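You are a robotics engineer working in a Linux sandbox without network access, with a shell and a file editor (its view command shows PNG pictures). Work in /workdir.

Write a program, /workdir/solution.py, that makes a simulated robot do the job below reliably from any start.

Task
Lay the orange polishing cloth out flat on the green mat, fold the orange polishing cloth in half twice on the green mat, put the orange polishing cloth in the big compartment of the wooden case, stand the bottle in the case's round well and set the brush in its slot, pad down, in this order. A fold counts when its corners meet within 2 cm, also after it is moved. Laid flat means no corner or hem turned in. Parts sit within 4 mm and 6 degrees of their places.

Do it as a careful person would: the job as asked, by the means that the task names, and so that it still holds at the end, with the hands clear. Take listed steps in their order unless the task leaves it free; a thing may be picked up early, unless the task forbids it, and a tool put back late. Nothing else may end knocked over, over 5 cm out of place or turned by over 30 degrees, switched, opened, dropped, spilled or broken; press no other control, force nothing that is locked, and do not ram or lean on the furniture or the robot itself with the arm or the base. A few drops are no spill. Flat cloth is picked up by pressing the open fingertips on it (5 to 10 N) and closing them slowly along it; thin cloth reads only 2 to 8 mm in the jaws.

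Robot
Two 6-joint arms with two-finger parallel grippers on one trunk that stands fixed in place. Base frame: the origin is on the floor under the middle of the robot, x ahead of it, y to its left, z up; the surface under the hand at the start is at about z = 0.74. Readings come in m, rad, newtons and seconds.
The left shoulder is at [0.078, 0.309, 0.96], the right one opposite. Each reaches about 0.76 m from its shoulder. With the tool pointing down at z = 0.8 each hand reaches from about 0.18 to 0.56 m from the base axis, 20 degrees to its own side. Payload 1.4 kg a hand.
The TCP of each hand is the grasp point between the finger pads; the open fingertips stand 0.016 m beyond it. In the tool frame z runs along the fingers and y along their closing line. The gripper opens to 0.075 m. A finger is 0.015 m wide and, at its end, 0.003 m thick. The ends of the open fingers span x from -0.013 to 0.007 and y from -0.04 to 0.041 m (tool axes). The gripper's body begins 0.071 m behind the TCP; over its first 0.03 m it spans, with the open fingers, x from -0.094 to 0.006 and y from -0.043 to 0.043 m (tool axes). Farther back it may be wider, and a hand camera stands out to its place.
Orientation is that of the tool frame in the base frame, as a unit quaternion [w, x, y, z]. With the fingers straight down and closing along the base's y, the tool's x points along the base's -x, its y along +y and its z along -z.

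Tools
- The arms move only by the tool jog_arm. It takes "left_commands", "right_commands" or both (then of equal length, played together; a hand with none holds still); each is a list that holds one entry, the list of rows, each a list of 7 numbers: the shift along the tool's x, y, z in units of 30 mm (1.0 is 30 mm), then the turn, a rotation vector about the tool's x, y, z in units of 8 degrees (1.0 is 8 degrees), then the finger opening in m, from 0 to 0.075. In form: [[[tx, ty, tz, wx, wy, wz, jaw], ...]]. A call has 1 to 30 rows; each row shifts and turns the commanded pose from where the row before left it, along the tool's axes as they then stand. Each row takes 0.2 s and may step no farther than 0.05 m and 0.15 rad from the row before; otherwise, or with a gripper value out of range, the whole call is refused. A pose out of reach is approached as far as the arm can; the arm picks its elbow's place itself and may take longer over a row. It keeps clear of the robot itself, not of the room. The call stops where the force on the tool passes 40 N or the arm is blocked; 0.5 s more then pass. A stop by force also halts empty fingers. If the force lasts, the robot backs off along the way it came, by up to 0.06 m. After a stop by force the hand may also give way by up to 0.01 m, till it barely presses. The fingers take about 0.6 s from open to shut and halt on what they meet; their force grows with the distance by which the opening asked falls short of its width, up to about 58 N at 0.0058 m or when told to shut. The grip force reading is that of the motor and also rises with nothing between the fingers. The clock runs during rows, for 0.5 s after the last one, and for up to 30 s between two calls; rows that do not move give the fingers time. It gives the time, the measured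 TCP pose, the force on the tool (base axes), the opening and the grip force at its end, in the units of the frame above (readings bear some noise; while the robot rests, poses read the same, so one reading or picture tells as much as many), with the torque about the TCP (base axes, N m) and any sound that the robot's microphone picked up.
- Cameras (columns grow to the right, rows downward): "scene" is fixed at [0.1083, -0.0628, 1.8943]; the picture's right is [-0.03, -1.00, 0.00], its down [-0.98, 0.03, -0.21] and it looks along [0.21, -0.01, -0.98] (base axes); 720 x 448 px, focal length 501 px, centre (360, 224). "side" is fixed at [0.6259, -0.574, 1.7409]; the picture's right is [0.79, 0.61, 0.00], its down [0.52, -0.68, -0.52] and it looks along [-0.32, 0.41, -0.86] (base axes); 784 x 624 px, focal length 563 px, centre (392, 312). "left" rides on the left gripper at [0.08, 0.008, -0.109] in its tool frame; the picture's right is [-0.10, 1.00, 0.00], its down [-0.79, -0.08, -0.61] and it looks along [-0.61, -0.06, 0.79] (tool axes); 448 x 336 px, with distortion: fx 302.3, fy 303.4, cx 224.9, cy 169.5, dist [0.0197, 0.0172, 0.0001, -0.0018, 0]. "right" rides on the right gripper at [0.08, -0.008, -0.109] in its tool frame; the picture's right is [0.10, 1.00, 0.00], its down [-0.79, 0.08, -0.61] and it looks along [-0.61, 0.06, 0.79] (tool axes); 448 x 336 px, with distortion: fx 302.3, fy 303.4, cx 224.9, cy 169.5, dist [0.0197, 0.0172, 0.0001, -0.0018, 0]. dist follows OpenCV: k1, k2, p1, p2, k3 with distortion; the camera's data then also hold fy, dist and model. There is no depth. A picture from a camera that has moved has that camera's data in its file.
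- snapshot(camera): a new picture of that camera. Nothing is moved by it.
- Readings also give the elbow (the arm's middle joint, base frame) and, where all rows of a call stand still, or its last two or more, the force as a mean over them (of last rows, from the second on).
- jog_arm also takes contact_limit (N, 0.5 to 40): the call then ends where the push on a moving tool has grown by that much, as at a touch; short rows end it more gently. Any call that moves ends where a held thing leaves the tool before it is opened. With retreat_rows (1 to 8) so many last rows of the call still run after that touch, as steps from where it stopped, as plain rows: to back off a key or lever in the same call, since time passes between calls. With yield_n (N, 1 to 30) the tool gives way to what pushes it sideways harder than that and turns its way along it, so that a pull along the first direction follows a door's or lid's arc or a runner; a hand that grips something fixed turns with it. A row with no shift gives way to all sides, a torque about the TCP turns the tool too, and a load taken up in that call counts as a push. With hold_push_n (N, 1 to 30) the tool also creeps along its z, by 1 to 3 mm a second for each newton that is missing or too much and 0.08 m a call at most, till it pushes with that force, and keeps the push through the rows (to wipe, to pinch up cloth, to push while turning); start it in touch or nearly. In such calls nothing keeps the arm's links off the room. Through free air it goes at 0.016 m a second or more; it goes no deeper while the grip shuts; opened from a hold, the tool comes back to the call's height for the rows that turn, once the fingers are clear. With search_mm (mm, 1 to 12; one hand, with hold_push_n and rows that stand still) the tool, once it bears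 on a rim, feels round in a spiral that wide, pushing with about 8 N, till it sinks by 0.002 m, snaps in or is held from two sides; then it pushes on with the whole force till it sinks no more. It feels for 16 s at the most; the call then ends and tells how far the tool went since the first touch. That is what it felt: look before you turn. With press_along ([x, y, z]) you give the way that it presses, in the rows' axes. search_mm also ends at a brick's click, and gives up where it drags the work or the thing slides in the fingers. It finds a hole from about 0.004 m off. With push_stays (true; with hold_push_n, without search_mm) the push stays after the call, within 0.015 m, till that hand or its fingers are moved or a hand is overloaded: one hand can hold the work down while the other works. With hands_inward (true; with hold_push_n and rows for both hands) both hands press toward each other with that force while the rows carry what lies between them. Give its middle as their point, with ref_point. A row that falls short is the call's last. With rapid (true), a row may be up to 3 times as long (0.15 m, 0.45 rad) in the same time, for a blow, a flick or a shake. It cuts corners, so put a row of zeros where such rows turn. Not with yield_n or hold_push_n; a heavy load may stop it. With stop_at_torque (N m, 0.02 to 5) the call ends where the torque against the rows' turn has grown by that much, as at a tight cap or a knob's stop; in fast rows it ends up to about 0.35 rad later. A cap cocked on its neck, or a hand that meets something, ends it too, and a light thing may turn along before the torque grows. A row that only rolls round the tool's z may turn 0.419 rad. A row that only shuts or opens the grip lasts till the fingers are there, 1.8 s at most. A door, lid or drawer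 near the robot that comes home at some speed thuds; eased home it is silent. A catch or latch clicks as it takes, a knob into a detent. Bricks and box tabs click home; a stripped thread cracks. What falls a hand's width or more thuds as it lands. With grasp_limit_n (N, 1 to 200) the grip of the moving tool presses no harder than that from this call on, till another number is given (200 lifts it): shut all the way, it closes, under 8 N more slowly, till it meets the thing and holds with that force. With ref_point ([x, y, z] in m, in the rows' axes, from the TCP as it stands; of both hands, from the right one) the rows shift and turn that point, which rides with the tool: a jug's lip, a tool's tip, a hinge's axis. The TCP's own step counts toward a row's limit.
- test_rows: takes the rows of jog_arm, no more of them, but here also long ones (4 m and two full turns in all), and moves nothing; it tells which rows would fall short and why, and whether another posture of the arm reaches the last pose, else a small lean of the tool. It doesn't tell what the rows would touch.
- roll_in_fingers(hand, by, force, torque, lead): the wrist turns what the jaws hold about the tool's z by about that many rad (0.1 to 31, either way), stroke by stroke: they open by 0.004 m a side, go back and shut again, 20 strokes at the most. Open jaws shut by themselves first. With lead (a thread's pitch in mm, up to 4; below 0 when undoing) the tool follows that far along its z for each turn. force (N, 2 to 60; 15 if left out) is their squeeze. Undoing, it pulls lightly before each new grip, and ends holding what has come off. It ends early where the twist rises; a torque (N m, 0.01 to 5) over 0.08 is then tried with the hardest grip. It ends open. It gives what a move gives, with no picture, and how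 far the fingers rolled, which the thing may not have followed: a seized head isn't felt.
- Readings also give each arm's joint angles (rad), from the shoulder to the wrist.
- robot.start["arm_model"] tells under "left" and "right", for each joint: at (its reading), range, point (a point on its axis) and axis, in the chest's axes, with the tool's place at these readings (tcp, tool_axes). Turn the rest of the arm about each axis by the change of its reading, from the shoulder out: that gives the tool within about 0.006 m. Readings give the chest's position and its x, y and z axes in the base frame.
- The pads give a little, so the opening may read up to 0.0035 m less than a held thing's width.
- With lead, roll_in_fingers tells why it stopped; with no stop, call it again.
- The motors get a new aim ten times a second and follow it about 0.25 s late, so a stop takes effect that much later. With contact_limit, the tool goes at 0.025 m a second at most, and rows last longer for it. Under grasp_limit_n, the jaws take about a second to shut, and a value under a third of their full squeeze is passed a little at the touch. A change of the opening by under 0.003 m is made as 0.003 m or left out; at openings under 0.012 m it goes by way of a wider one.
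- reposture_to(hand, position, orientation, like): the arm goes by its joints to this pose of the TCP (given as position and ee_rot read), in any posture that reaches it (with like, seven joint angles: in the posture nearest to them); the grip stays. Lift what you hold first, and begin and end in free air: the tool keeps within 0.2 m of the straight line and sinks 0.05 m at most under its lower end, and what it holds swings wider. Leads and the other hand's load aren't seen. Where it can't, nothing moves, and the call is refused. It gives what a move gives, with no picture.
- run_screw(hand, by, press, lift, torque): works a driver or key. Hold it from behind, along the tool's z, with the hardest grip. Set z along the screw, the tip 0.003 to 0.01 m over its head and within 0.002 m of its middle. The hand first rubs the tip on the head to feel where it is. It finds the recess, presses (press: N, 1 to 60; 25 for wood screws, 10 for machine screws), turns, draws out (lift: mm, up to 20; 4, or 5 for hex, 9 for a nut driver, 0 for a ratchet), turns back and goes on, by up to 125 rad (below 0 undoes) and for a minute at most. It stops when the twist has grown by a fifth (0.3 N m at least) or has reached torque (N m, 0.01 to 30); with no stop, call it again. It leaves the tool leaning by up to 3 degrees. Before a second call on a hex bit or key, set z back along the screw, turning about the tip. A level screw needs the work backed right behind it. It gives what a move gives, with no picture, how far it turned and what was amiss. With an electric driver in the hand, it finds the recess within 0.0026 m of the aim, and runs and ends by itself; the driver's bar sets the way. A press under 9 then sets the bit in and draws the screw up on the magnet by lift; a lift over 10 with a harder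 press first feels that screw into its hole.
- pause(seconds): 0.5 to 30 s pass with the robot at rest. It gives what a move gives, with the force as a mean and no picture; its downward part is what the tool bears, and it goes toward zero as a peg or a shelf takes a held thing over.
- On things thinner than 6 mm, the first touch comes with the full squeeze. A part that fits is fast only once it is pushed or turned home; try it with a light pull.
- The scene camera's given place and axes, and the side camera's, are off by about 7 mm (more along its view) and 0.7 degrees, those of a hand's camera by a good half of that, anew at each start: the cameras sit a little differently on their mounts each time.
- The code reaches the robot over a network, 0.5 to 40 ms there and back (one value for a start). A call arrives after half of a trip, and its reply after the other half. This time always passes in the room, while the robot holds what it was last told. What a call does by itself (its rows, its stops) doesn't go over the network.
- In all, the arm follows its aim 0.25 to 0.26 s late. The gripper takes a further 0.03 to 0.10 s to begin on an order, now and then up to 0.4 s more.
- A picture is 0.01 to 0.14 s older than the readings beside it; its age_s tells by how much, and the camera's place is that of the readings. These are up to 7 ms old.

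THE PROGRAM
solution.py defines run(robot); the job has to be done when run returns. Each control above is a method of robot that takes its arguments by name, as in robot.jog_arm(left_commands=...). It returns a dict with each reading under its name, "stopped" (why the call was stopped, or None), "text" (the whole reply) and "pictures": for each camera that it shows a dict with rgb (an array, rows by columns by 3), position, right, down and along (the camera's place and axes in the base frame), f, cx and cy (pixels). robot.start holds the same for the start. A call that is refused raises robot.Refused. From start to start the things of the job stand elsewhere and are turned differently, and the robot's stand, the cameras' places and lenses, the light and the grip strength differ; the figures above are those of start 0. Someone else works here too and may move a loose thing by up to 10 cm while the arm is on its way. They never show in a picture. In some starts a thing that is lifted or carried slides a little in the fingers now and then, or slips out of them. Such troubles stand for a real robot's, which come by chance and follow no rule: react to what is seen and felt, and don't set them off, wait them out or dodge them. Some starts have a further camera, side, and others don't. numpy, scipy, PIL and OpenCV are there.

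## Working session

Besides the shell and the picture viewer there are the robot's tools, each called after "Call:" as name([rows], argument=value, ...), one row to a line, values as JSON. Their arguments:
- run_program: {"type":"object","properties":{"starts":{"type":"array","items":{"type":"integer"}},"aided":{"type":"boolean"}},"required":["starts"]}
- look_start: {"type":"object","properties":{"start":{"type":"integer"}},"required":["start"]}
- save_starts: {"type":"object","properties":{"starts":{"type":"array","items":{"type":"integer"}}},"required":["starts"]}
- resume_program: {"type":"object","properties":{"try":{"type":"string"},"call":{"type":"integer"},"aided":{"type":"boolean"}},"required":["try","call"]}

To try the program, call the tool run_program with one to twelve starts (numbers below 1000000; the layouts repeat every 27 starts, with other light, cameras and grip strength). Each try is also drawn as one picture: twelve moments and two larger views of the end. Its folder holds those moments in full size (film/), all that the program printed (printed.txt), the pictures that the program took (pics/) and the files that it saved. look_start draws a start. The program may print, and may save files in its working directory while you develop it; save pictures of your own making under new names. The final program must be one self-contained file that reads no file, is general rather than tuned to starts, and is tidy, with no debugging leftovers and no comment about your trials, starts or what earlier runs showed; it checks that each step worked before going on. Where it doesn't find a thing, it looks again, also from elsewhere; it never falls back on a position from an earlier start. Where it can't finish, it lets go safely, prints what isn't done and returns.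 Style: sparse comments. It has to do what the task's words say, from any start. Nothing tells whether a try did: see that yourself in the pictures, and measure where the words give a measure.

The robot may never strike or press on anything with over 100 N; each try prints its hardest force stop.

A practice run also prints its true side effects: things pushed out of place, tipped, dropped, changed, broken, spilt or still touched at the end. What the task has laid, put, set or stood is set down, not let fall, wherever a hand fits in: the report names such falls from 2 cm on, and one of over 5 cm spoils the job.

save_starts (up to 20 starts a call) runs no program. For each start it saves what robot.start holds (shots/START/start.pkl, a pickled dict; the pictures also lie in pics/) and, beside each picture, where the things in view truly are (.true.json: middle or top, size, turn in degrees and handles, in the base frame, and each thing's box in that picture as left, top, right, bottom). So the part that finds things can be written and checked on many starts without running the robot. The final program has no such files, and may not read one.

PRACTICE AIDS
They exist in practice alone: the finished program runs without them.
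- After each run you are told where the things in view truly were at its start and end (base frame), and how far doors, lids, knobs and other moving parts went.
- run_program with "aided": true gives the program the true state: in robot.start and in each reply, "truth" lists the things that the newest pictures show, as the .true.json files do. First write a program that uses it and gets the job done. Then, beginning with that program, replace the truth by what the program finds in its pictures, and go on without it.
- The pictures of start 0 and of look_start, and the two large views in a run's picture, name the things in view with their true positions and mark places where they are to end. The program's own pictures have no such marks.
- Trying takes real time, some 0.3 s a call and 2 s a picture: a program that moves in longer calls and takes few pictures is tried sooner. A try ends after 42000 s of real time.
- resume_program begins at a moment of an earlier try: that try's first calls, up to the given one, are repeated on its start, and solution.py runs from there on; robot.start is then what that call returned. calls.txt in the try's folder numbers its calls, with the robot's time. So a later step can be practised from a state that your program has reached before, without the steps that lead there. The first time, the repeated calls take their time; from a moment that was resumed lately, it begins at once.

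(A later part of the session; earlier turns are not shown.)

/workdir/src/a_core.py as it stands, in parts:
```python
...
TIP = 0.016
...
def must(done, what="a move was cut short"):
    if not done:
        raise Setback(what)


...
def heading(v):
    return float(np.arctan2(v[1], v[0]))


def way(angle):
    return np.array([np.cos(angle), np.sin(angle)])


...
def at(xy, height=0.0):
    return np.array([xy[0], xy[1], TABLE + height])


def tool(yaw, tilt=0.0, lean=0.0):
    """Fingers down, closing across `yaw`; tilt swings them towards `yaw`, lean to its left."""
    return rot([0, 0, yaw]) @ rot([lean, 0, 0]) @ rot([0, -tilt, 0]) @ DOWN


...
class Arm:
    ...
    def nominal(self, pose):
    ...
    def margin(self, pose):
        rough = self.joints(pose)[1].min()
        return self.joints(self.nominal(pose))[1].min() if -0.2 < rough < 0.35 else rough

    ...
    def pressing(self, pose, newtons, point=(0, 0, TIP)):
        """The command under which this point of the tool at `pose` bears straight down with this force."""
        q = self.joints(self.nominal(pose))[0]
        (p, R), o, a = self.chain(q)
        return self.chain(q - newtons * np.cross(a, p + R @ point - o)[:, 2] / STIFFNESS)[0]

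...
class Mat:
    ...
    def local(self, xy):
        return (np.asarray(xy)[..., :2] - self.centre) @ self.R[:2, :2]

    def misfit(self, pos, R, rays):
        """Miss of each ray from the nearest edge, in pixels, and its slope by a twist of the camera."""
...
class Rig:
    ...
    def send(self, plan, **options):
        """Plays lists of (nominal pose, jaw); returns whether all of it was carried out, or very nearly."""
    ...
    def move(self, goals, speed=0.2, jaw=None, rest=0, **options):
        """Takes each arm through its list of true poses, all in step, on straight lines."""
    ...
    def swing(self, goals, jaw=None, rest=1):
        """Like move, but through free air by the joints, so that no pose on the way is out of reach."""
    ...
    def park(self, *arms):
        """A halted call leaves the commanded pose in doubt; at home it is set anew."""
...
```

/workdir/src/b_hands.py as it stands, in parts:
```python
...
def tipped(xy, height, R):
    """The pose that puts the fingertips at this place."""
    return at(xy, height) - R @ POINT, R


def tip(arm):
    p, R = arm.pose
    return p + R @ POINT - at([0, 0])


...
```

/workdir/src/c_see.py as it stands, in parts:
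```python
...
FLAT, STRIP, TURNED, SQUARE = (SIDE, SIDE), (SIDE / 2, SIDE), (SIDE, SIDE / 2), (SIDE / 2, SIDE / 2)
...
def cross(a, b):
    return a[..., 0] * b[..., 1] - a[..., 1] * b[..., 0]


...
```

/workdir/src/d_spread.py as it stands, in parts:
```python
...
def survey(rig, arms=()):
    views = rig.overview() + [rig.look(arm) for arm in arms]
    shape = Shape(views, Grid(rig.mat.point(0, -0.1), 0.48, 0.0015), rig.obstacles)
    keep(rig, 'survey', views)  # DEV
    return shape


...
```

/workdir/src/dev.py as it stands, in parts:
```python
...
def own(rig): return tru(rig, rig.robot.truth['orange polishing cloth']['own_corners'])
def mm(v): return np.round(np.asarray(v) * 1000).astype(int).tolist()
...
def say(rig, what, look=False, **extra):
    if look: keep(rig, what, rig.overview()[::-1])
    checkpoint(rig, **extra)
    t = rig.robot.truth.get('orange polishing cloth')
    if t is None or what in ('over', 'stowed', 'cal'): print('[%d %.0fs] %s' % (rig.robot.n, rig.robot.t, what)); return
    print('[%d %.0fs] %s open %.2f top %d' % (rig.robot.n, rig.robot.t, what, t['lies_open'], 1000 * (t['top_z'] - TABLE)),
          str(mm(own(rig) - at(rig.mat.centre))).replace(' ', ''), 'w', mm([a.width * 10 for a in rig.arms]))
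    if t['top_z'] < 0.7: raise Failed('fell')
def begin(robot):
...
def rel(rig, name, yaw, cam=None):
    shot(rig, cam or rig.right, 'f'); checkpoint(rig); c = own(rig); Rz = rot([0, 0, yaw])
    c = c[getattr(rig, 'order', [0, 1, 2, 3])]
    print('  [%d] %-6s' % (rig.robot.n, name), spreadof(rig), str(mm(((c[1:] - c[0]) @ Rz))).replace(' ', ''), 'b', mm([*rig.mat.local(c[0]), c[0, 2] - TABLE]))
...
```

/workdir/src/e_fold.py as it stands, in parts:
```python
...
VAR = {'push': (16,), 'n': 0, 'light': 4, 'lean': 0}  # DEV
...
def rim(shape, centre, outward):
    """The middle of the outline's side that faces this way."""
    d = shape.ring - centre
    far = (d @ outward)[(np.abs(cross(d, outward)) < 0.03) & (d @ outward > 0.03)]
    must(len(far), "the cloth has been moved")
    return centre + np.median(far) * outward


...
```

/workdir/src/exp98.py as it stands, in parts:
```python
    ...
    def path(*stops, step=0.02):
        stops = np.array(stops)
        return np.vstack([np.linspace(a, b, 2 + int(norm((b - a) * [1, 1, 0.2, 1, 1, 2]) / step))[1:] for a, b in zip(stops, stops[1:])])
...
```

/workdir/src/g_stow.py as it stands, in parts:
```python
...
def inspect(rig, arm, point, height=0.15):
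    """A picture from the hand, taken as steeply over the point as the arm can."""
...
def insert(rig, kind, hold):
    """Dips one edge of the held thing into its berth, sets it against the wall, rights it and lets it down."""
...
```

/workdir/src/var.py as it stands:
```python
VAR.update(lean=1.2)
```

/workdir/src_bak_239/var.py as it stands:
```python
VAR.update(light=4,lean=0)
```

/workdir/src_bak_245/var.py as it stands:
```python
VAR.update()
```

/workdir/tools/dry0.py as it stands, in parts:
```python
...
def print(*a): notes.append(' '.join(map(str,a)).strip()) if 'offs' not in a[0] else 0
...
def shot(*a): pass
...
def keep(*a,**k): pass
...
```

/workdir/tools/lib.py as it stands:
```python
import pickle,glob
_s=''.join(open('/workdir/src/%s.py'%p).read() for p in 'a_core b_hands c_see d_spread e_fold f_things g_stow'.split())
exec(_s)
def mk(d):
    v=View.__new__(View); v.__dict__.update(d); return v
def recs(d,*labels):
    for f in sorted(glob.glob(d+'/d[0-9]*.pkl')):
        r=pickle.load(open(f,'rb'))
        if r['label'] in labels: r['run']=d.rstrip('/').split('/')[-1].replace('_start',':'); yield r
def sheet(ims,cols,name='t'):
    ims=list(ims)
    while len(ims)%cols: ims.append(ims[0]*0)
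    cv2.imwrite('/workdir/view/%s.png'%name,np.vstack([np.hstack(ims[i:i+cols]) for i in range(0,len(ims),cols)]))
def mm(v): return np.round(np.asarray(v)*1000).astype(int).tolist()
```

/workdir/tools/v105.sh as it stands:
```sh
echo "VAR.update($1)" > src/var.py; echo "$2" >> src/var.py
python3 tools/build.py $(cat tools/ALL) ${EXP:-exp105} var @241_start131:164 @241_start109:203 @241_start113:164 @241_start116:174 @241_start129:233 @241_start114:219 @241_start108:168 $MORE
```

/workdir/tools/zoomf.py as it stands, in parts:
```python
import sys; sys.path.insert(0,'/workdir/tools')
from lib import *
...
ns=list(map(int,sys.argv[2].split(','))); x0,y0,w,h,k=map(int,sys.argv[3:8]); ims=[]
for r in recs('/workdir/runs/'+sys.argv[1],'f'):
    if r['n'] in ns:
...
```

View /workdir/view/t.png

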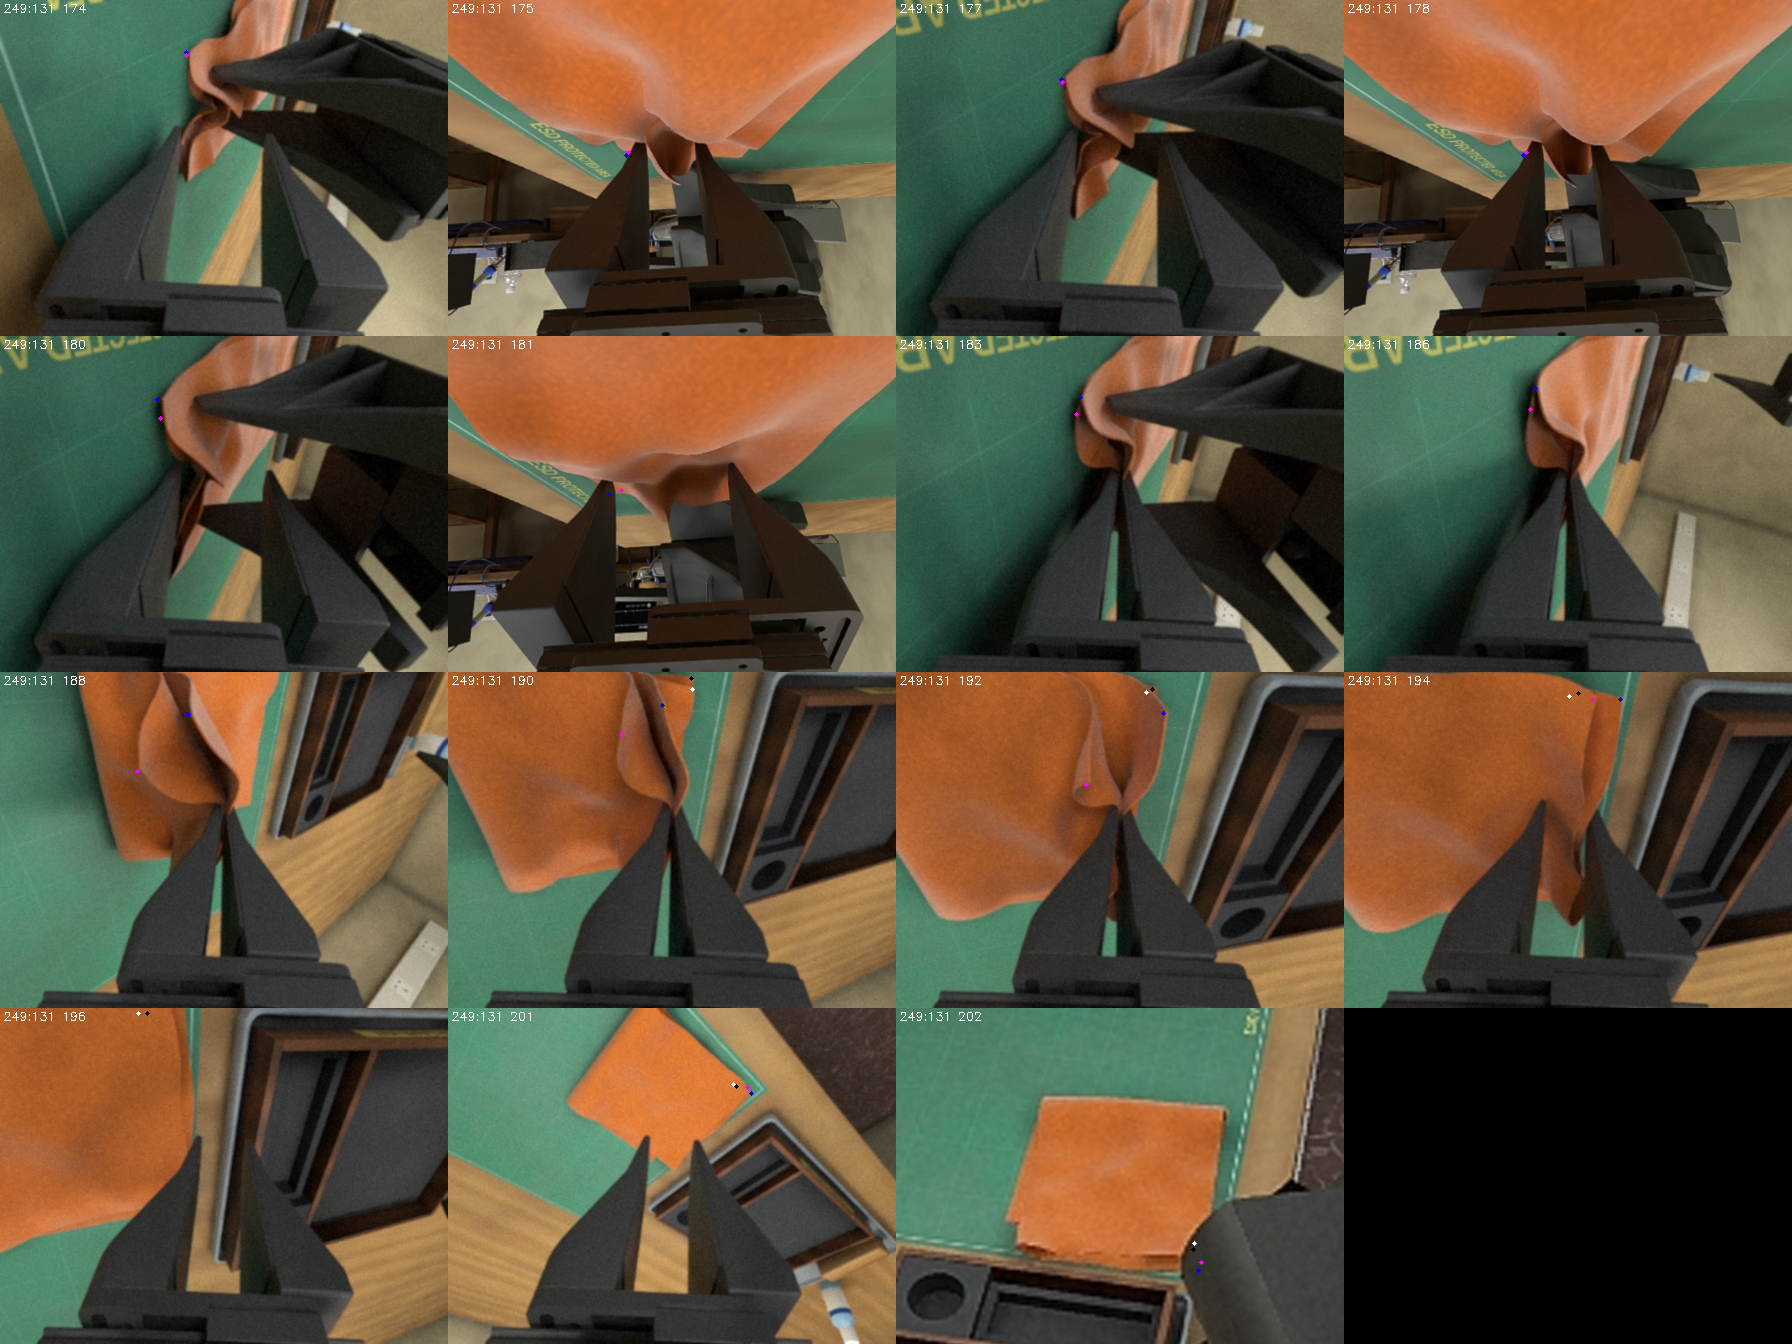

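```bash
cd /workdir; cat > src/exp106.py <<'E'
VAR.update(lean=1.2, bite=0.022, gap=0.075, rise=0.026, back=0.06, mx=0.014, my=0.028, gam=0.0, share=0.5, fly=0.004, push=10, mouth=0.04, dx=0.005, ryaw=0.0, name='')
TRIALS = [{}]
def take_end(rig, shape):
    helper, arm = rig.arms
    centre, yaw, _ = shape.misfit(STRIP)
    ahead, left, closing = way(yaw), way(yaw + np.pi / 2), way(yaw + VAR['gam'])
    gap, rise, bite, mouth = (VAR[k] for k in ('gap', 'rise', 'bite', 'mouth'))
    hem, end = rim(shape, centre - 0.085 * left, -ahead), rim(shape, centre - 0.02 * ahead, -left)
    corner = end + (hem - end) @ ahead * ahead
    middle = corner + VAR['mx'] * ahead + VAR['my'] * left + gap / 2 * closing
    ridge = way(yaw + VAR['gam'] + np.pi / 2)
    first = middle - (middle - corner) @ left / (ridge @ left) * ridge
    level = max((tool(heading(-ridge), tilt) for tilt in np.arange(0.47, 0.68, 0.04)), key=lambda R: min(0.1, helper.margin(tipped(middle + 0.02 * closing, 0, R))))
    def shift(width): return (VAR['share'] - 0.5) * (gap - width) * closing
    def arching(height, width=gap, back=0.0): return tipped(middle + shift(width) + back * ridge, height, level)
    def shovel(s, height, width=mouth, arch=rise):
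        R, toe = tool(yaw + VAR['ryaw'], 0, VAR['lean']), np.array([-0.003, -width / 2 - 0.003, TIP])
        return at(first + shift(arch) + s * left + (VAR['dx'] - 0.4 * bite * np.tan(VAR['gam'])) * ahead, height) - R @ toe, R
    def pics(what):
        if what in VAR.get('show', 'arch under back shut'): shot(rig, arm, 'f')
    must(rig.swing({helper: arching(0.06, back=0.04), arm: shovel(-0.035, 0.05)}, jaw=gap))
    arm.jaw = mouth
    must(rig.move({helper: [arching(0.03, back=0.01), arching(0.008)], arm: [shovel(-0.025, h) for h in (0.03, 0.008)]}, speed=0.1))
    rig.send({helper: [(helper.pressing(arching(0, j), f), j) for f, j in [(f, gap) for f in np.linspace(0, VAR['push'], 4)] + [(VAR['push'], j) for j in np.linspace(gap, rise, 10)]]})
    pics('arch')
    rig.move({arm: [shovel(s, VAR['fly']) for s in (-0.012, bite)]}, speed=0.05, rest=1)
    pics('under')
    widths = np.linspace(rise, VAR['back'], 6)
    rig.send({helper: [(helper.pressing(arching(0, j), VAR['push'] * 0.6), j) for j in widths], arm: [(arm.nominal(shovel(bite, VAR['fly'], arch=j)), mouth) for j in widths]})
    pics('back')
    rig.send({arm: [(arm.nominal(shovel(bite, VAR['fly'] + 0.2 * (mouth - w), w, VAR['back'])), w) for w in np.r_[np.linspace(mouth, 0, 5)[1:], 0, 0]]})
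    rig.move({helper: [arching(0.01, VAR['back']), arching(0.04, VAR['back'], 0.02), arching(0.07, back=0.17)]}, speed=0.15)
    pics('shut')
    return first, yaw
def trial(rig, shape):
    arm = rig.right
    first, yaw = take_end(rig, shape); left, bite = way(yaw + np.pi / 2), VAR['bite']
    def held(s, height, lean):
        R = tool(yaw, 0, lean)
        return at(first + s * left + VAR['dx'] * way(yaw), height) - R @ [-0.003, 0, TIP], R
    arc = [held(0.128 - (0.128 - bite) * np.cos(t), 0.076 * np.sin(t) + 0.014, np.interp(t, (0, np.pi), (VAR['lean'], 0.25))) for t in np.arange(0, 7) * np.pi / 12]
    w = arm.width
    rig.park(rig.left)
    rig.move({arm: arc[1:]}, speed=0.125, rest=1)
    rel(rig, 'up w%d' % (w * 1e4), yaw)
    rig.move({arm: arc[::-1] + [held(bite - 0.004, 0.008, VAR['lean'])]}, speed=0.125)
    rig.move({arm: [held(bite - 0.004, 0.012, VAR['lean'])]}, jaw=0.014, rest=1)
    rig.move({arm: [held(-0.015, 0.012, VAR['lean']), held(-0.025, 0.05, VAR['lean'])]}, speed=0.1)
    rig.park()
def main(robot):
    global LIMIT
    LIMIT = 9999
    rig = begin(robot)
    shape = survey(rig); base = dict(VAR)
    c = own(rig); rig.order = list(np.lexsort((c[:, 2], c[:, 1] < c[:, 1].mean())))
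    for t in TRIALS:
        VAR.update(base); VAR.update(t); print(t)
        trial(rig, shape); shape = survey(rig); say(rig, 'laid')
E
EXP=exp106 sh tools/v105.sh "" "TRIALS=[dict(gam=0.5,share=1,gap=0.062,rise=0.022,back=0.052,mx=0.013,my=0.013), dict(gam=0.5,share=0.75,gap=0.075,rise=0.026,mx=0.013,my=0.013), dict(gam=0.25,share=1,gap=0.066,rise=0.024,back=0.055,mx=0.013,my=0.022), dict(share=1)]"
```

```text
(no output)
```

Call:
resume_program(try="241_start131", call=164, aided=true)

```text
start 131: the program ran to its end; ended at 381 s after 85 calls; force stops 0; side effects: none; picture: runs/250_start131/film.png
truly, at the start (base frame, m): orange polishing cloth middle [0.549, -0.384, 0.758], its own corners [[0.539, -0.275, 0.741], [0.559, -0.36, 0.741], [0.628, -0.461, 0.741], [0.475, -0.386, 0.741]], 28% lying open; green mat top [0.525, -0.105, 0.74], turned -90.0 degrees; big compartment of the wooden case top [0.485, 0.248, 0.75], turned -90.0 degrees; cleaner bottle middle [0.525, 0.476, 0.789], turned 106.0 degrees; record brush middle [0.449, 0.382, 0.76], turned -81.0 degrees; cleaning job tray middle [0.485, 0.26, 0.747], turned -90.0 degrees; wooden case middle [0.485, 0.218, 0.758], turned -90.0 degrees
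truly, at the end (base frame, m): orange polishing cloth middle [0.456, -0.08, 0.743], its own corners [[0.398, -0.203, 0.741], [0.397, 0.041, 0.751], [0.395, 0.045, 0.743], [0.416, -0.205, 0.743]], 50% lying open; green mat top [0.525, -0.105, 0.74], turned -90.0 degrees; big compartment of the wooden case top [0.485, 0.248, 0.75], turned -90.0 degrees; cleaner bottle middle [0.525, 0.476, 0.789], turned 106.0 degrees; record brush middle [0.449, 0.382, 0.76], turned -81.0 degrees; cleaning job tray middle [0.485, 0.26, 0.747], turned -90.0 degrees; wooden case middle [0.485, 0.218, 0.758], turned -90.0 degrees; channel one fader middle [0.484, -0.748, 0.789], slid to 0.0 (shut 0.0, open 0.07)
truly, parts that move: channel one fader slides from 0 (shut) to 70 (open) mm: 0 at the start, 0 to 0 on the way, 0 at the end
```

```bash
cd /workdir; cat runs/250_start131/log.txt; cat > tools/zoomg.py <<'E'
import sys; sys.path.insert(0,'/workdir/tools')
from lib import *
# zoomg.py runglob cols scale [labels]: centre crops of the hand pictures
cols,k=int(sys.argv[2]),float(sys.argv[3]); ims=[]
for d in sorted(glob.glob('/workdir/runs/'+sys.argv[1])):
  for r in recs(d,*(sys.argv[4].split(',') if len(sys.argv)>4 else ['f'])):
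    v=mk(r['views'][0]); im=(255*(v.rgb[10:230,110:290]/255.)**0.7).astype(np.uint8)
    im=cv2.resize(np.ascontiguousarray(np.rot90(im[...,::-1])),None,fx=k,fy=k,interpolation=cv2.INTER_CUBIC); cv2.putText(im,'%s %d'%(r['run'],r['n']),(3,12),0,0.4,(255,255,255),1); ims.append(im)
while len(ims)%cols: ims.append(ims[0]*0)
sheet(ims,cols)
E
python3 tools/zoomg.py 250_start131 5 1.5
```

```text
{'gam': 0.5, 'share': 1, 'gap': 0.062, 'rise': 0.022, 'back': 0.052, 'mx': 0.013, 'my': 0.013}
  [183] up w23 178/193 [[2,-3,8],[4,-147,79],[61,-167,75]] b [-131, 157, 3]
[189 286s] laid open 0.51 top 11 [[-130,-91,3],[-130,153,11],[-132,156,3],[-129,-92,2]] w [523, 144]
{'gam': 0.5, 'share': 0.75, 'gap': 0.075, 'rise': 0.026, 'mx': 0.013, 'my': 0.013}
  [203] up w22 176/189 [[2,-4,6],[10,-157,71],[62,-164,69]] b [-128, 156, 4]
[209 317s] laid open 0.49 top 14 [[-130,-95,3],[-127,151,9],[-129,155,4],[-124,-98,3]] w [602, 142]
{'gam': 0.25, 'share': 1, 'gap': 0.066, 'rise': 0.024, 'back': 0.055, 'mx': 0.013, 'my': 0.022}
  [223] up w19 250/250 [[2,-3,5],[4,-133,81],[35,-248,-1]] b [-129, 152, 4]
[229 349s] laid open 0.49 top 16 [[-121,-98,1],[-128,148,9],[-130,151,4],[-111,-101,1]] w [547, 139]
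{'share': 1}
  [243] up w23 150/172 [[2,-4,8],[1,-138,91],[27,-147,85]] b [-130, 150, 3]
[249 381s] laid open 0.50 top 15 [[-126,-99,1],[-129,145,11],[-131,149,3],[-108,-101,3]] w [605, 144]
```

View /workdir/view/t.png

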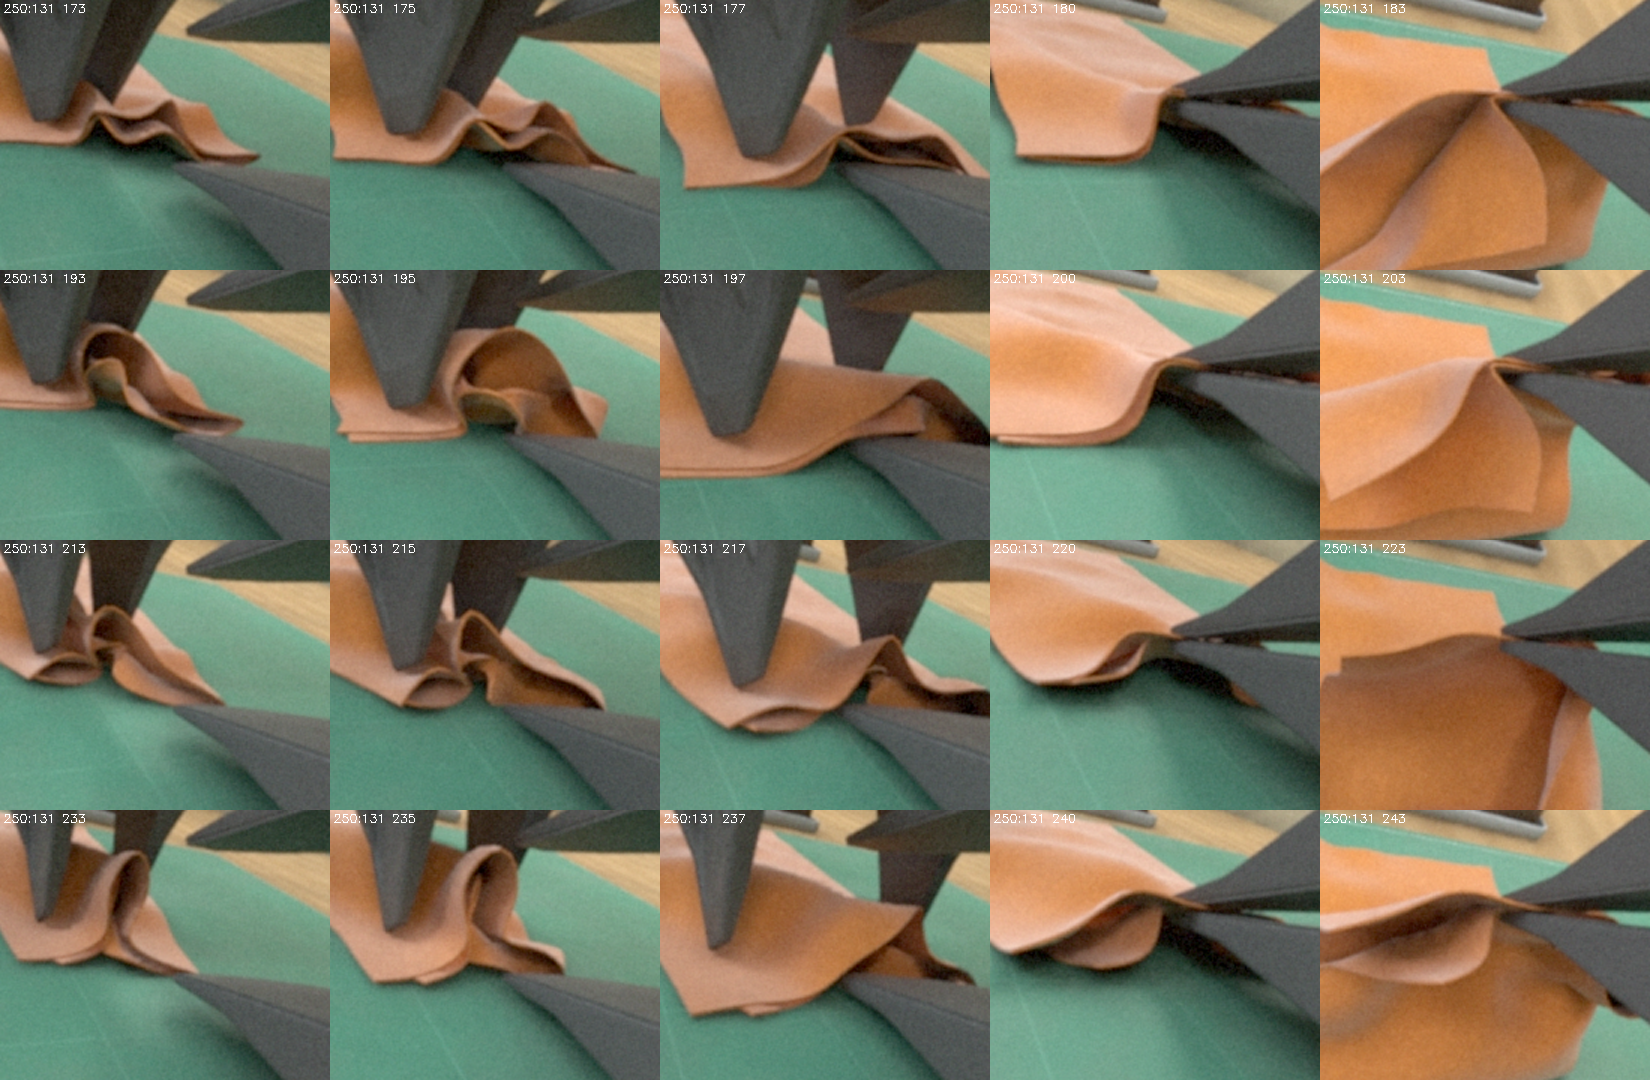

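```bash
cd /workdir; sed -n 1,47p src/d_spread.py; sed -n 106,123p src/d_spread.py; sed -n 67,151p src/c_see.py; grep -n "def inspect" -A16 src/*_things.py src/g_stow.py | cut -d- -f3- ; cat src/h_run.py
```

```text
# ---------------------------------------------------------------- spreading the cloth

HEM = 0.008
ONE_LAYER = 0.0025


def survey(rig, arms=()):
    views = rig.overview() + [rig.look(arm) for arm in arms]
    shape = Shape(views, Grid(rig.mat.point(0, -0.1), 0.48, 0.0015), rig.obstacles)
    keep(rig, 'survey', views)  # DEV
    return shape


def search(rig):
    """Looks for the cloth with the fixed cameras, then with each hand; None if the left hand has fetched it."""
    spots = ((rig.right, (0, -0.3)), (rig.right, (-0.15, -0.1)), (rig.right, (0.15, -0.4)), (rig.left, (-0.15, 0.1)),
             (rig.left, (0.15, 0.2)), (rig.left, (0, 0.5)))
    shape = survey(rig)
    if shape.area < 0.003 and fetch(rig):
        return None
    for arm, spot in spots:
        if shape.area > 0.001:
            return shape
        xy = rig.mat.point(*spot)
        shape = Shape([inspect(rig, arm, at(xy), 0.25)], Grid(xy, 0.3, 0.0015), rig.obstacles)
        rig.park()
    raise Failed("the cloth is not to be seen")


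def lane(rig):
    """Where across the mat both arms work best."""
    return np.clip(-rig.mat.centre[1], -0.035, 0.035)


def remote(rig):
    """From 0 to 1: how much the mat strains the left arm's reach."""
    return np.interp(norm(rig.mat.centre - rig.left.base), (0.58, 0.62), (0, 1))


def inside(xy, inward, closing, gap):
    """The spot nearest to a corner at which both open fingertips stand on the cloth."""
    sides = [way(heading(inward) + turn) for turn in (-np.pi / 4, np.pi / 4)]
    return xy + sum(u * (HEM + 0.003 * abs(cross(u, closing)) + gap / 2 * abs(u @ closing)) for u in sides)




def release(rig, arms):
    let_go(rig, arms)
    rig.park(*arms)


def put_down(rig):
    """Lowers whatever cloth the hands hold to the mat before they let go."""
    arms = [arm for arm in rig.arms if arm.holding]
    if arms:
        middle = np.mean([tip(arm)[:2] for arm in arms], 0)
        shift = rig.mat.point(*np.clip(rig.mat.local(middle), (-0.08, -0.3), (0.1, 0.08))) - middle
        carry(rig, {arm: [[*(tip(arm)[:2] + shift), height, facing(arm.aim[1])] for height in (tip(arm)[2], 0.015)]
                    for arm in arms})
    release(rig, rig.arms)


class Shape:
    """The cloth's outline on the table, as these views show it."""

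    def __init__(self, views, grid, hidden=(), height=0.001, dimmest=-1.2):
        self.grid, points = grid, grid.points(height)
        seen, free = [], []
        for view in views:
            cloth, bare = cloth_pixels(view, dimmest)
            seen.append(view.sample(cv2.GaussianBlur(cloth.astype(np.float32), (0, 0), 0.6), points))
            free.append(view.sample(cv2.GaussianBlur(bare.astype(np.float32), (0, 0), 0.6), points))
        self.grain = min(norm(v.pos - points[len(points) // 2, len(points) // 2]) / v.K[0, 0] for v in views)
        self.bare = np.max(free, 0) > 0.5
        mask = (np.max(seen, 0) > 0.5) & ~self.bare
        for centre, half, _ in hidden:
            mask &= (np.abs(grid.xy - centre) > half).any(-1)
        self.mask = ndi.binary_fill_holes(largest(ndi.binary_opening(mask, iterations=1)))
        self.area = self.mask.sum() * grid.step ** 2
        self.corners = []
        if self.area < 0.001:
            return
        self.centre = grid.xy[self.mask].mean(0)
        ring = cv2.findContours(self.mask.astype(np.uint8), cv2.RETR_EXTERNAL, cv2.CHAIN_APPROX_NONE)[0][0][:, 0, ::-1]
        ring = ndi.gaussian_filter1d(grid.origin + ring * grid.step, 1.0, axis=0, mode="wrap")
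        run = np.r_[0, np.cumsum(np.linalg.norm(np.roll(ring, -1, 0) - ring, axis=1))]
        self.spacing = 0.001
        even = np.arange(0, run[-1], self.spacing)
        ring = np.stack([np.interp(even, run, np.r_[c, c[0]]) for c in ring.T], 1)
        self.ring = ring = ring if cross(ring, np.roll(ring, -1, 0)).sum() > 0 else ring[::-1]
        along = unit(np.roll(ring, -8, 0) - np.roll(ring, 8, 0))
        self.inward = np.c_[-along[:, 1], along[:, 0]]
        self.sure = grid.value(self.bare, ring - self.inward * (0.002 + 1.5 * self.grain)) > 0.5
        ahead, behind = unit(np.roll(ring, -18, 0) - ring), unit(ring - np.roll(ring, 18, 0))
        bend = np.arctan2(cross(behind, ahead), (behind * ahead).sum(1))
        peaks = np.nonzero((bend > 0.6) & (bend == ndi.maximum_filter1d(bend, 25, mode="wrap")))[0]
        self.corners = sorted((Corner(self, i) for i in peaks), key=lambda c: c.cost)

    def depth(self):
        """How far each place lies inside the outline."""
        return (ndi.distance_transform_edt(self.mask) - ndi.distance_transform_edt(~self.mask)) * self.grid.step

    def deepest(self, among=True):
        return self.grid.xy.reshape(-1, 2)[np.argmax(self.depth() * among)]

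    def box(self):
        """The four outermost points, by their signs along x and y, and how far the outline strays from their sides."""
        yaw = wrap(np.radians(cv2.minAreaRect(self.ring.astype(np.float32))[2]), np.pi / 2)
        keys = (1, 1), (-1, 1), (-1, -1), (1, -1)
        points = np.array([self.ring[np.argmax(self.ring @ way(yaw + heading(key)))] for key in keys])
        outside = cross(self.ring[:, None] - points, unit(np.roll(points, -1, 0) - points)).max(1)
        return dict(zip(keys, points)), np.abs(outside).max()

    def misfit(self, size, curl=0.0):
        """The pose of the rectangle of this size that fits best, and the outline's greatest distance from it.
        Corners that curl up look short, so they get this allowance."""
        centre, half = self.centre, np.array(size) / 2
        yaw = wrap(np.radians(cv2.minAreaRect(self.ring.astype(np.float32))[2]), np.pi / 2)
        for _ in range(4):
            axes = rot([0, 0, yaw])[:2, :2]
            local = (self.ring - centre) @ axes
            over = np.abs(local) - half
            out = axes.T[np.argmax(over, 1)] * np.sign(local[np.arange(len(local)), np.argmax(over, 1)])[:, None]
            step = np.linalg.lstsq(np.c_[out, cross(self.ring - centre, out)], over.max(1), rcond=None)[0]
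            centre, yaw = centre + step[:2], yaw + step[2]
        blunt = [np.linalg.norm(local - half * key, axis=1).min() - self.grain for key in product((-1, 1), repeat=2)]
        stray = np.abs(over.max(1)) - curl * (over.min(1) > -0.03)
        return centre, yaw, max(stray.max(), max(blunt) - curl)

    def chamfer(self, size):
        """How far the bluntest corner falls short of where its hems would meet."""
        centre, yaw, _ = self.misfit(size)
        gaps = []
        for key in product((-1, 1), repeat=2):
            over = (self.ring - centre) @ rot([0, 0, yaw])[:2, :2] * key - np.array(size) / 2
            hems = [np.median(over[(over[:, k] > -0.04) & (np.abs(over[:, 1 - k] + 0.035) < 0.012), k]) for k in (0, 1)]
            gaps.append((sum(hems) - over.sum(1).max()) / np.sqrt(2))
        return max(gaps)

    def skew(self):
        """By how much the far hem of the flat cloth is shifted to the left of the near one."""
        centre, yaw, _ = self.misfit(FLAT)
        x, y = ((self.grid.xy[self.mask] - centre) @ rot([0, 0, yaw])[:2, :2]).T
        return SIDE * np.corrcoef(x, y)[0, 1]

    def fits(self, size, within):
        return self.area > 0.7 * size[0] * size[1] and self.misfit(size)[2] < within
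src/g_stow.py:5:def inspect(rig, arm, point, height=0.15):
    """A picture from the hand, taken as steeply over the point as the arm can."""
    for tilt in np.arange(-0.1, 1.0, 0.05):
        R = tool(arm.bearing(point), tilt)
        sight, p = R @ unit([-0.42, 0, 1]), point - R @ arm.lens
        pose = p + sight * (TABLE + height - (p + R @ POINT)[2]) / sight[2], R
        if arm.margin(pose) > 0.1 and clear(rig, pose):
            break
    rig.swing({arm: pose})
    return rig.look(arm)


def vantages(rig):
    """Ever new sets of pictures: from the fixed cameras, then from the hand at several places."""
    for spot in (None, None, (0, 0.3), (0, 0.5), (0.15, 0.55), (0.15, 0.3), None):
        if spot is None:
            rig.park()


# ---------------------------------------------------------------- the job

def job(rig):
    """Yields what is still to be done, before each step."""
    yield "the cloth, the bottle and the brush"
    rig.calibrate()
    locate_case(rig)
    say(rig, 'cal')  # DEV
    put_cloth_away(rig)
    yield "the bottle and the brush"
    stow(rig, Bottle)
    yield "the brush"
    stow(rig, Brush)
    yield "the bottle"
    if not is_stowed(rig, Bottle):
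        stow(rig, Bottle)
    yield "the cloth"
    must(is_packed(rig), "it no longer lies folded in the case")


def run(robot):
    rig, left_over = Rig(robot), None
    try:
        for left_over in job(rig):
            pass
        print("The cloth, the bottle and the brush are in the case.")
    except (Failed, robot.Refused) as trouble:
        print("Not put away: %s (%s)." % (left_over, trouble))
    for finish in (put_down, put_down):
        with suppress(Failed, robot.Refused):
            return finish(rig)
```

```bash
cd /workdir; cat > src/exp107.py <<'E'
VAR.update(lean=1.2, bite=0.022, gap=0.075, rise=0.026, back=0.062, mx=0.013, my=0.013, gam=0.5, share=0.75, fly=0.004, push=10, mouth=0.04, dx=0.005, inset=0.032, past=-0.004, top=0.08, mid=0.0, low=0.014, show='arch under back slid shut up over down open')
def hem_corner(shape, centre, yaw, side):
    ahead, outward = way(yaw), way(yaw + side * np.pi / 2)
    hem, end = rim(shape, centre + 0.085 * outward, -ahead), rim(shape, centre - 0.025 * ahead, outward)
    return end + (hem - end) @ ahead * ahead
def pics(rig, what, yaw):
    if what in VAR['show']: rel(rig, what, yaw); print('        tip', mm([*rig.mat.local(tip(rig.right)), tip(rig.right)[2], rig.right.width * 10]))
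def take_end(rig, shape, corner, yaw):
    helper, arm = rig.arms
    ahead, left, closing, ridge = (way(yaw + a) for a in (0, np.pi / 2, VAR['gam'], VAR['gam'] + np.pi / 2))
    gap, rise, back, bite, mouth = (VAR[k] for k in ('gap', 'rise', 'back', 'bite', 'mouth'))
    middle = corner + VAR['mx'] * ahead + VAR['my'] * left + gap / 2 * closing
    crest = cross(middle - corner - 0.4 * bite * left, ridge) / cross(ahead, ridge)
    level = max((tool(heading(-ridge), tilt) for tilt in np.arange(0.47, 0.68, 0.04)), key=lambda R: min(0.1, helper.margin(tipped(middle + 0.02 * closing, 0, R))))
    def shift(width): return (VAR['share'] - 0.5) * (gap - width) * closing
    def arching(height, width=gap, back=0.0): return tipped(middle + shift(width) + back * ridge, height, level)
    def shovel(s, height, arch=rise, x=crest, width=mouth):
        R, toe = tool(yaw, 0, VAR['lean']), np.array([-0.003, -width / 2 - 0.003, TIP])
        return at(corner + shift(arch) + s * left + (x + VAR['dx']) * ahead, height) - R @ toe, R
    must(rig.swing({helper: arching(0.06, back=0.04), arm: shovel(-0.035, 0.05)}, jaw=gap))
    arm.jaw = mouth
    must(rig.move({helper: [arching(0.03, back=0.01), arching(0.008)], arm: [shovel(-0.025, h) for h in (0.03, 0.008)]}, speed=0.1))
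    rig.send({helper: [(helper.pressing(arching(0, j), f), j) for f, j in [(f, gap) for f in np.linspace(0, VAR['push'], 4)] + [(VAR['push'], j) for j in np.linspace(gap, rise, 10)]]})
    pics(rig, 'arch', yaw)
    rig.move({arm: [shovel(s, VAR['fly']) for s in (-0.012, bite)]}, speed=0.05, rest=1)
    pics(rig, 'under', yaw)
    widths = np.linspace(rise, back, 6)
    rig.send({helper: [(helper.pressing(arching(0, j), VAR['push'] * 0.6), j) for j in widths], arm: [(arm.nominal(shovel(bite, VAR['fly'], j)), mouth) for j in widths]})
    rig.move({helper: [arching(0.01, back), arching(0.04, back, 0.02), arching(0.07, back=0.17)]}, speed=0.15)
    pics(rig, 'back', yaw)
    rig.move({arm: shovel(bite, VAR['fly'], gap, VAR['inset'])}, speed=0.04)
    pics(rig, 'slid', yaw)
    rig.send({arm: [(arm.nominal(shovel(bite, VAR['fly'] + 0.2 * (mouth - w), gap, VAR['inset'], w)), w) for w in np.r_[np.linspace(mouth, 0, 5)[1:], 0, 0]]})
    rig.park(helper)
    pics(rig, 'shut', yaw)
def fold_twice(rig, shape):
    arm, bite = rig.right, VAR['bite']
    centre, yaw, _ = shape.misfit(STRIP)
    ahead, left = way(yaw), way(yaw + np.pi / 2)
    corner = hem_corner(shape, centre, yaw, -1)
    take_end(rig, shape, corner, yaw)
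    goal = hem_corner(survey(rig), centre, yaw, 1); print('  corner', mm(rig.mat.local(corner)), 'goal', mm(rig.mat.local(goal)))
    first, last = (xy + (VAR['inset'] + VAR['dx']) * ahead + s * left for xy, s in ((corner, bite), (goal, VAR['past'] - bite)))
    def held(xy, height, lean):
        poses = ((at(xy, height) - R @ [-0.003, 0, TIP], R) for R in (tool(yaw, 0, l) for l in np.arange(lean, 1.3, 0.04)))
        return next(pose for pose in poses if arm.margin(pose) > 0.08)
    def arc(a, b):
        must(rig.move({arm: [held(first + (last - first) * (1 - np.cos(t)) / 2, VAR['top'] * np.sin(t) + VAR['low'], np.interp(t, (0, 1.3, np.pi), (VAR['lean'], VAR['mid'], -0.2))) for t in np.arange(a, b + 1) * np.pi / 12]}, speed=0.125, rest=1))
    arc(1, 6); pics(rig, 'up', yaw)
    arc(7, 10); pics(rig, 'over', yaw)
    arc(11, 12); pics(rig, 'down', yaw)
    rig.move({arm: held(last + 0.012 * left, VAR['low'], -0.2)}, speed=0.06, jaw=0.02, rest=2)
    pics(rig, 'open', yaw)
    rig.move({arm: [held(last + s * left, h, -0.2) for s, h in ((0.035, 0.016), (0.04, 0.05))]}, speed=0.06)
    rel(rig, 'free2', yaw)
def main(robot):
    global LIMIT
    LIMIT = 9999
    rig = begin(robot)
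    shape = survey(rig)
    c = own(rig); rig.order = list(np.lexsort((c[:, 2], c[:, 1] < c[:, 1].mean())))
    fold_twice(rig, shape)
    rig.park(); shape = survey(rig); keep(rig, 'f', [inspect(rig, rig.right, at(shape.centre), 0.12)]); shot(rig, 'side' if 'side' in rig.fixed else 'scene', 'f'); rig.park(); say(rig, 'done')
E
EXP=exp107 sh tools/v105.sh ""
```

```text
TWICE fold_twice
```

Call:
resume_program(try="241_start131", call=164, aided=true)

```text
start 131: the program ran to its end; ended at 297 s after 38 calls; force stops 0; side effects: none; picture: runs/251_start131/film.png
truly, at the start (base frame, m): orange polishing cloth middle [0.549, -0.384, 0.758], its own corners [[0.539, -0.275, 0.741], [0.559, -0.36, 0.741], [0.628, -0.461, 0.741], [0.475, -0.386, 0.741]], 28% lying open; green mat top [0.525, -0.105, 0.74], turned -90.0 degrees; big compartment of the wooden case top [0.485, 0.248, 0.75], turned -90.0 degrees; cleaner bottle middle [0.525, 0.476, 0.789], turned 106.0 degrees; record brush middle [0.449, 0.382, 0.76], turned -81.0 degrees; cleaning job tray middle [0.485, 0.26, 0.747], turned -90.0 degrees; wooden case middle [0.485, 0.218, 0.758], turned -90.0 degrees
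truly, at the end (base frame, m): orange polishing cloth middle [0.449, -0.028, 0.746], its own corners [[0.393, 0.035, 0.755], [0.401, 0.051, 0.746], [0.4, 0.054, 0.746], [0.38, -0.108, 0.742]], 32% lying open; green mat top [0.525, -0.105, 0.74], turned -90.0 degrees; big compartment of the wooden case top [0.485, 0.248, 0.75], turned -90.0 degrees; cleaner bottle middle [0.525, 0.476, 0.789], turned 106.0 degrees; record brush middle [0.449, 0.382, 0.76], turned -81.0 degrees; cleaning job tray middle [0.485, 0.26, 0.747], turned -90.0 degrees; wooden case middle [0.485, 0.218, 0.758], turned -90.0 degrees; channel one fader middle [0.484, -0.748, 0.789], slid to 0.0 (shut 0.0, open 0.07)
truly, parts that move: channel one fader slides from 0 (shut) to 70 (open) mm: 0 at the start, 0 to 0 on the way, 0 at the end
```

```bash
cd /workdir; cat runs/251_start131/log.txt; G=1 python3 tools/fp.py f 4 400 251_start131:172:300
```

```text
  [173] arch   237/237 [[0,-3,1],[17,-236,-4],[17,-236,-4]] b [-121, 155, 5]
        tip [-63, -105, 30, 401]
  [175] under  236/236 [[0,-3,1],[18,-234,-4],[18,-235,-5]] b [-121, 155, 5]
        tip [-61, -69, 22, 398]
  [178] back   247/247 [[2,-3,8],[3,-244,-1],[10,-247,-1]] b [-126, 158, 3]
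        tip [-70, -65, 22, 401]
  [180] slid   230/230 [[2,-4,8],[-18,-226,-1],[-13,-230,0]] b [-126, 158, 3]
        tip [-101, -63, 23, 401]
  [183] shut   231/231 [[2,-4,8],[-17,-229,5],[-13,-231,5]] b [-126, 158, 3]
        tip [-100, -69, 17, 14]
  corner [-129, -92] goal [-127, 157]
  [187] up     238/238 [[2,-3,8],[-15,-124,89],[-8,-238,12]] b [-126, 158, 3]
        tip [-99, 31, 95, 14]
  [189] over   173/173 [[2,-3,8],[-12,-49,51],[-15,-172,-2]] b [-126, 158, 3]
        tip [-96, 115, 57, 14]
  [191] down   163/163 [[3,-4,9],[-8,-23,15],[-19,-162,-1]] b [-126, 159, 3]
        tip [-95, 129, 18, 14]
  [193] open   163/163 [[1,-3,0],[-7,-19,9],[-20,-162,-4]] b [-125, 159, 6]
        tip [-97, 141, 17, 204]
  [195] free2  163/163 [[1,-3,0],[-7,-19,9],[-20,-162,-4]] b [-125, 159, 6]
[202 297s] done open 0.32 top 35 [[-133,139,15],[-125,155,6],[-126,158,6],[-145,-4,2]] w [622, 204]
```

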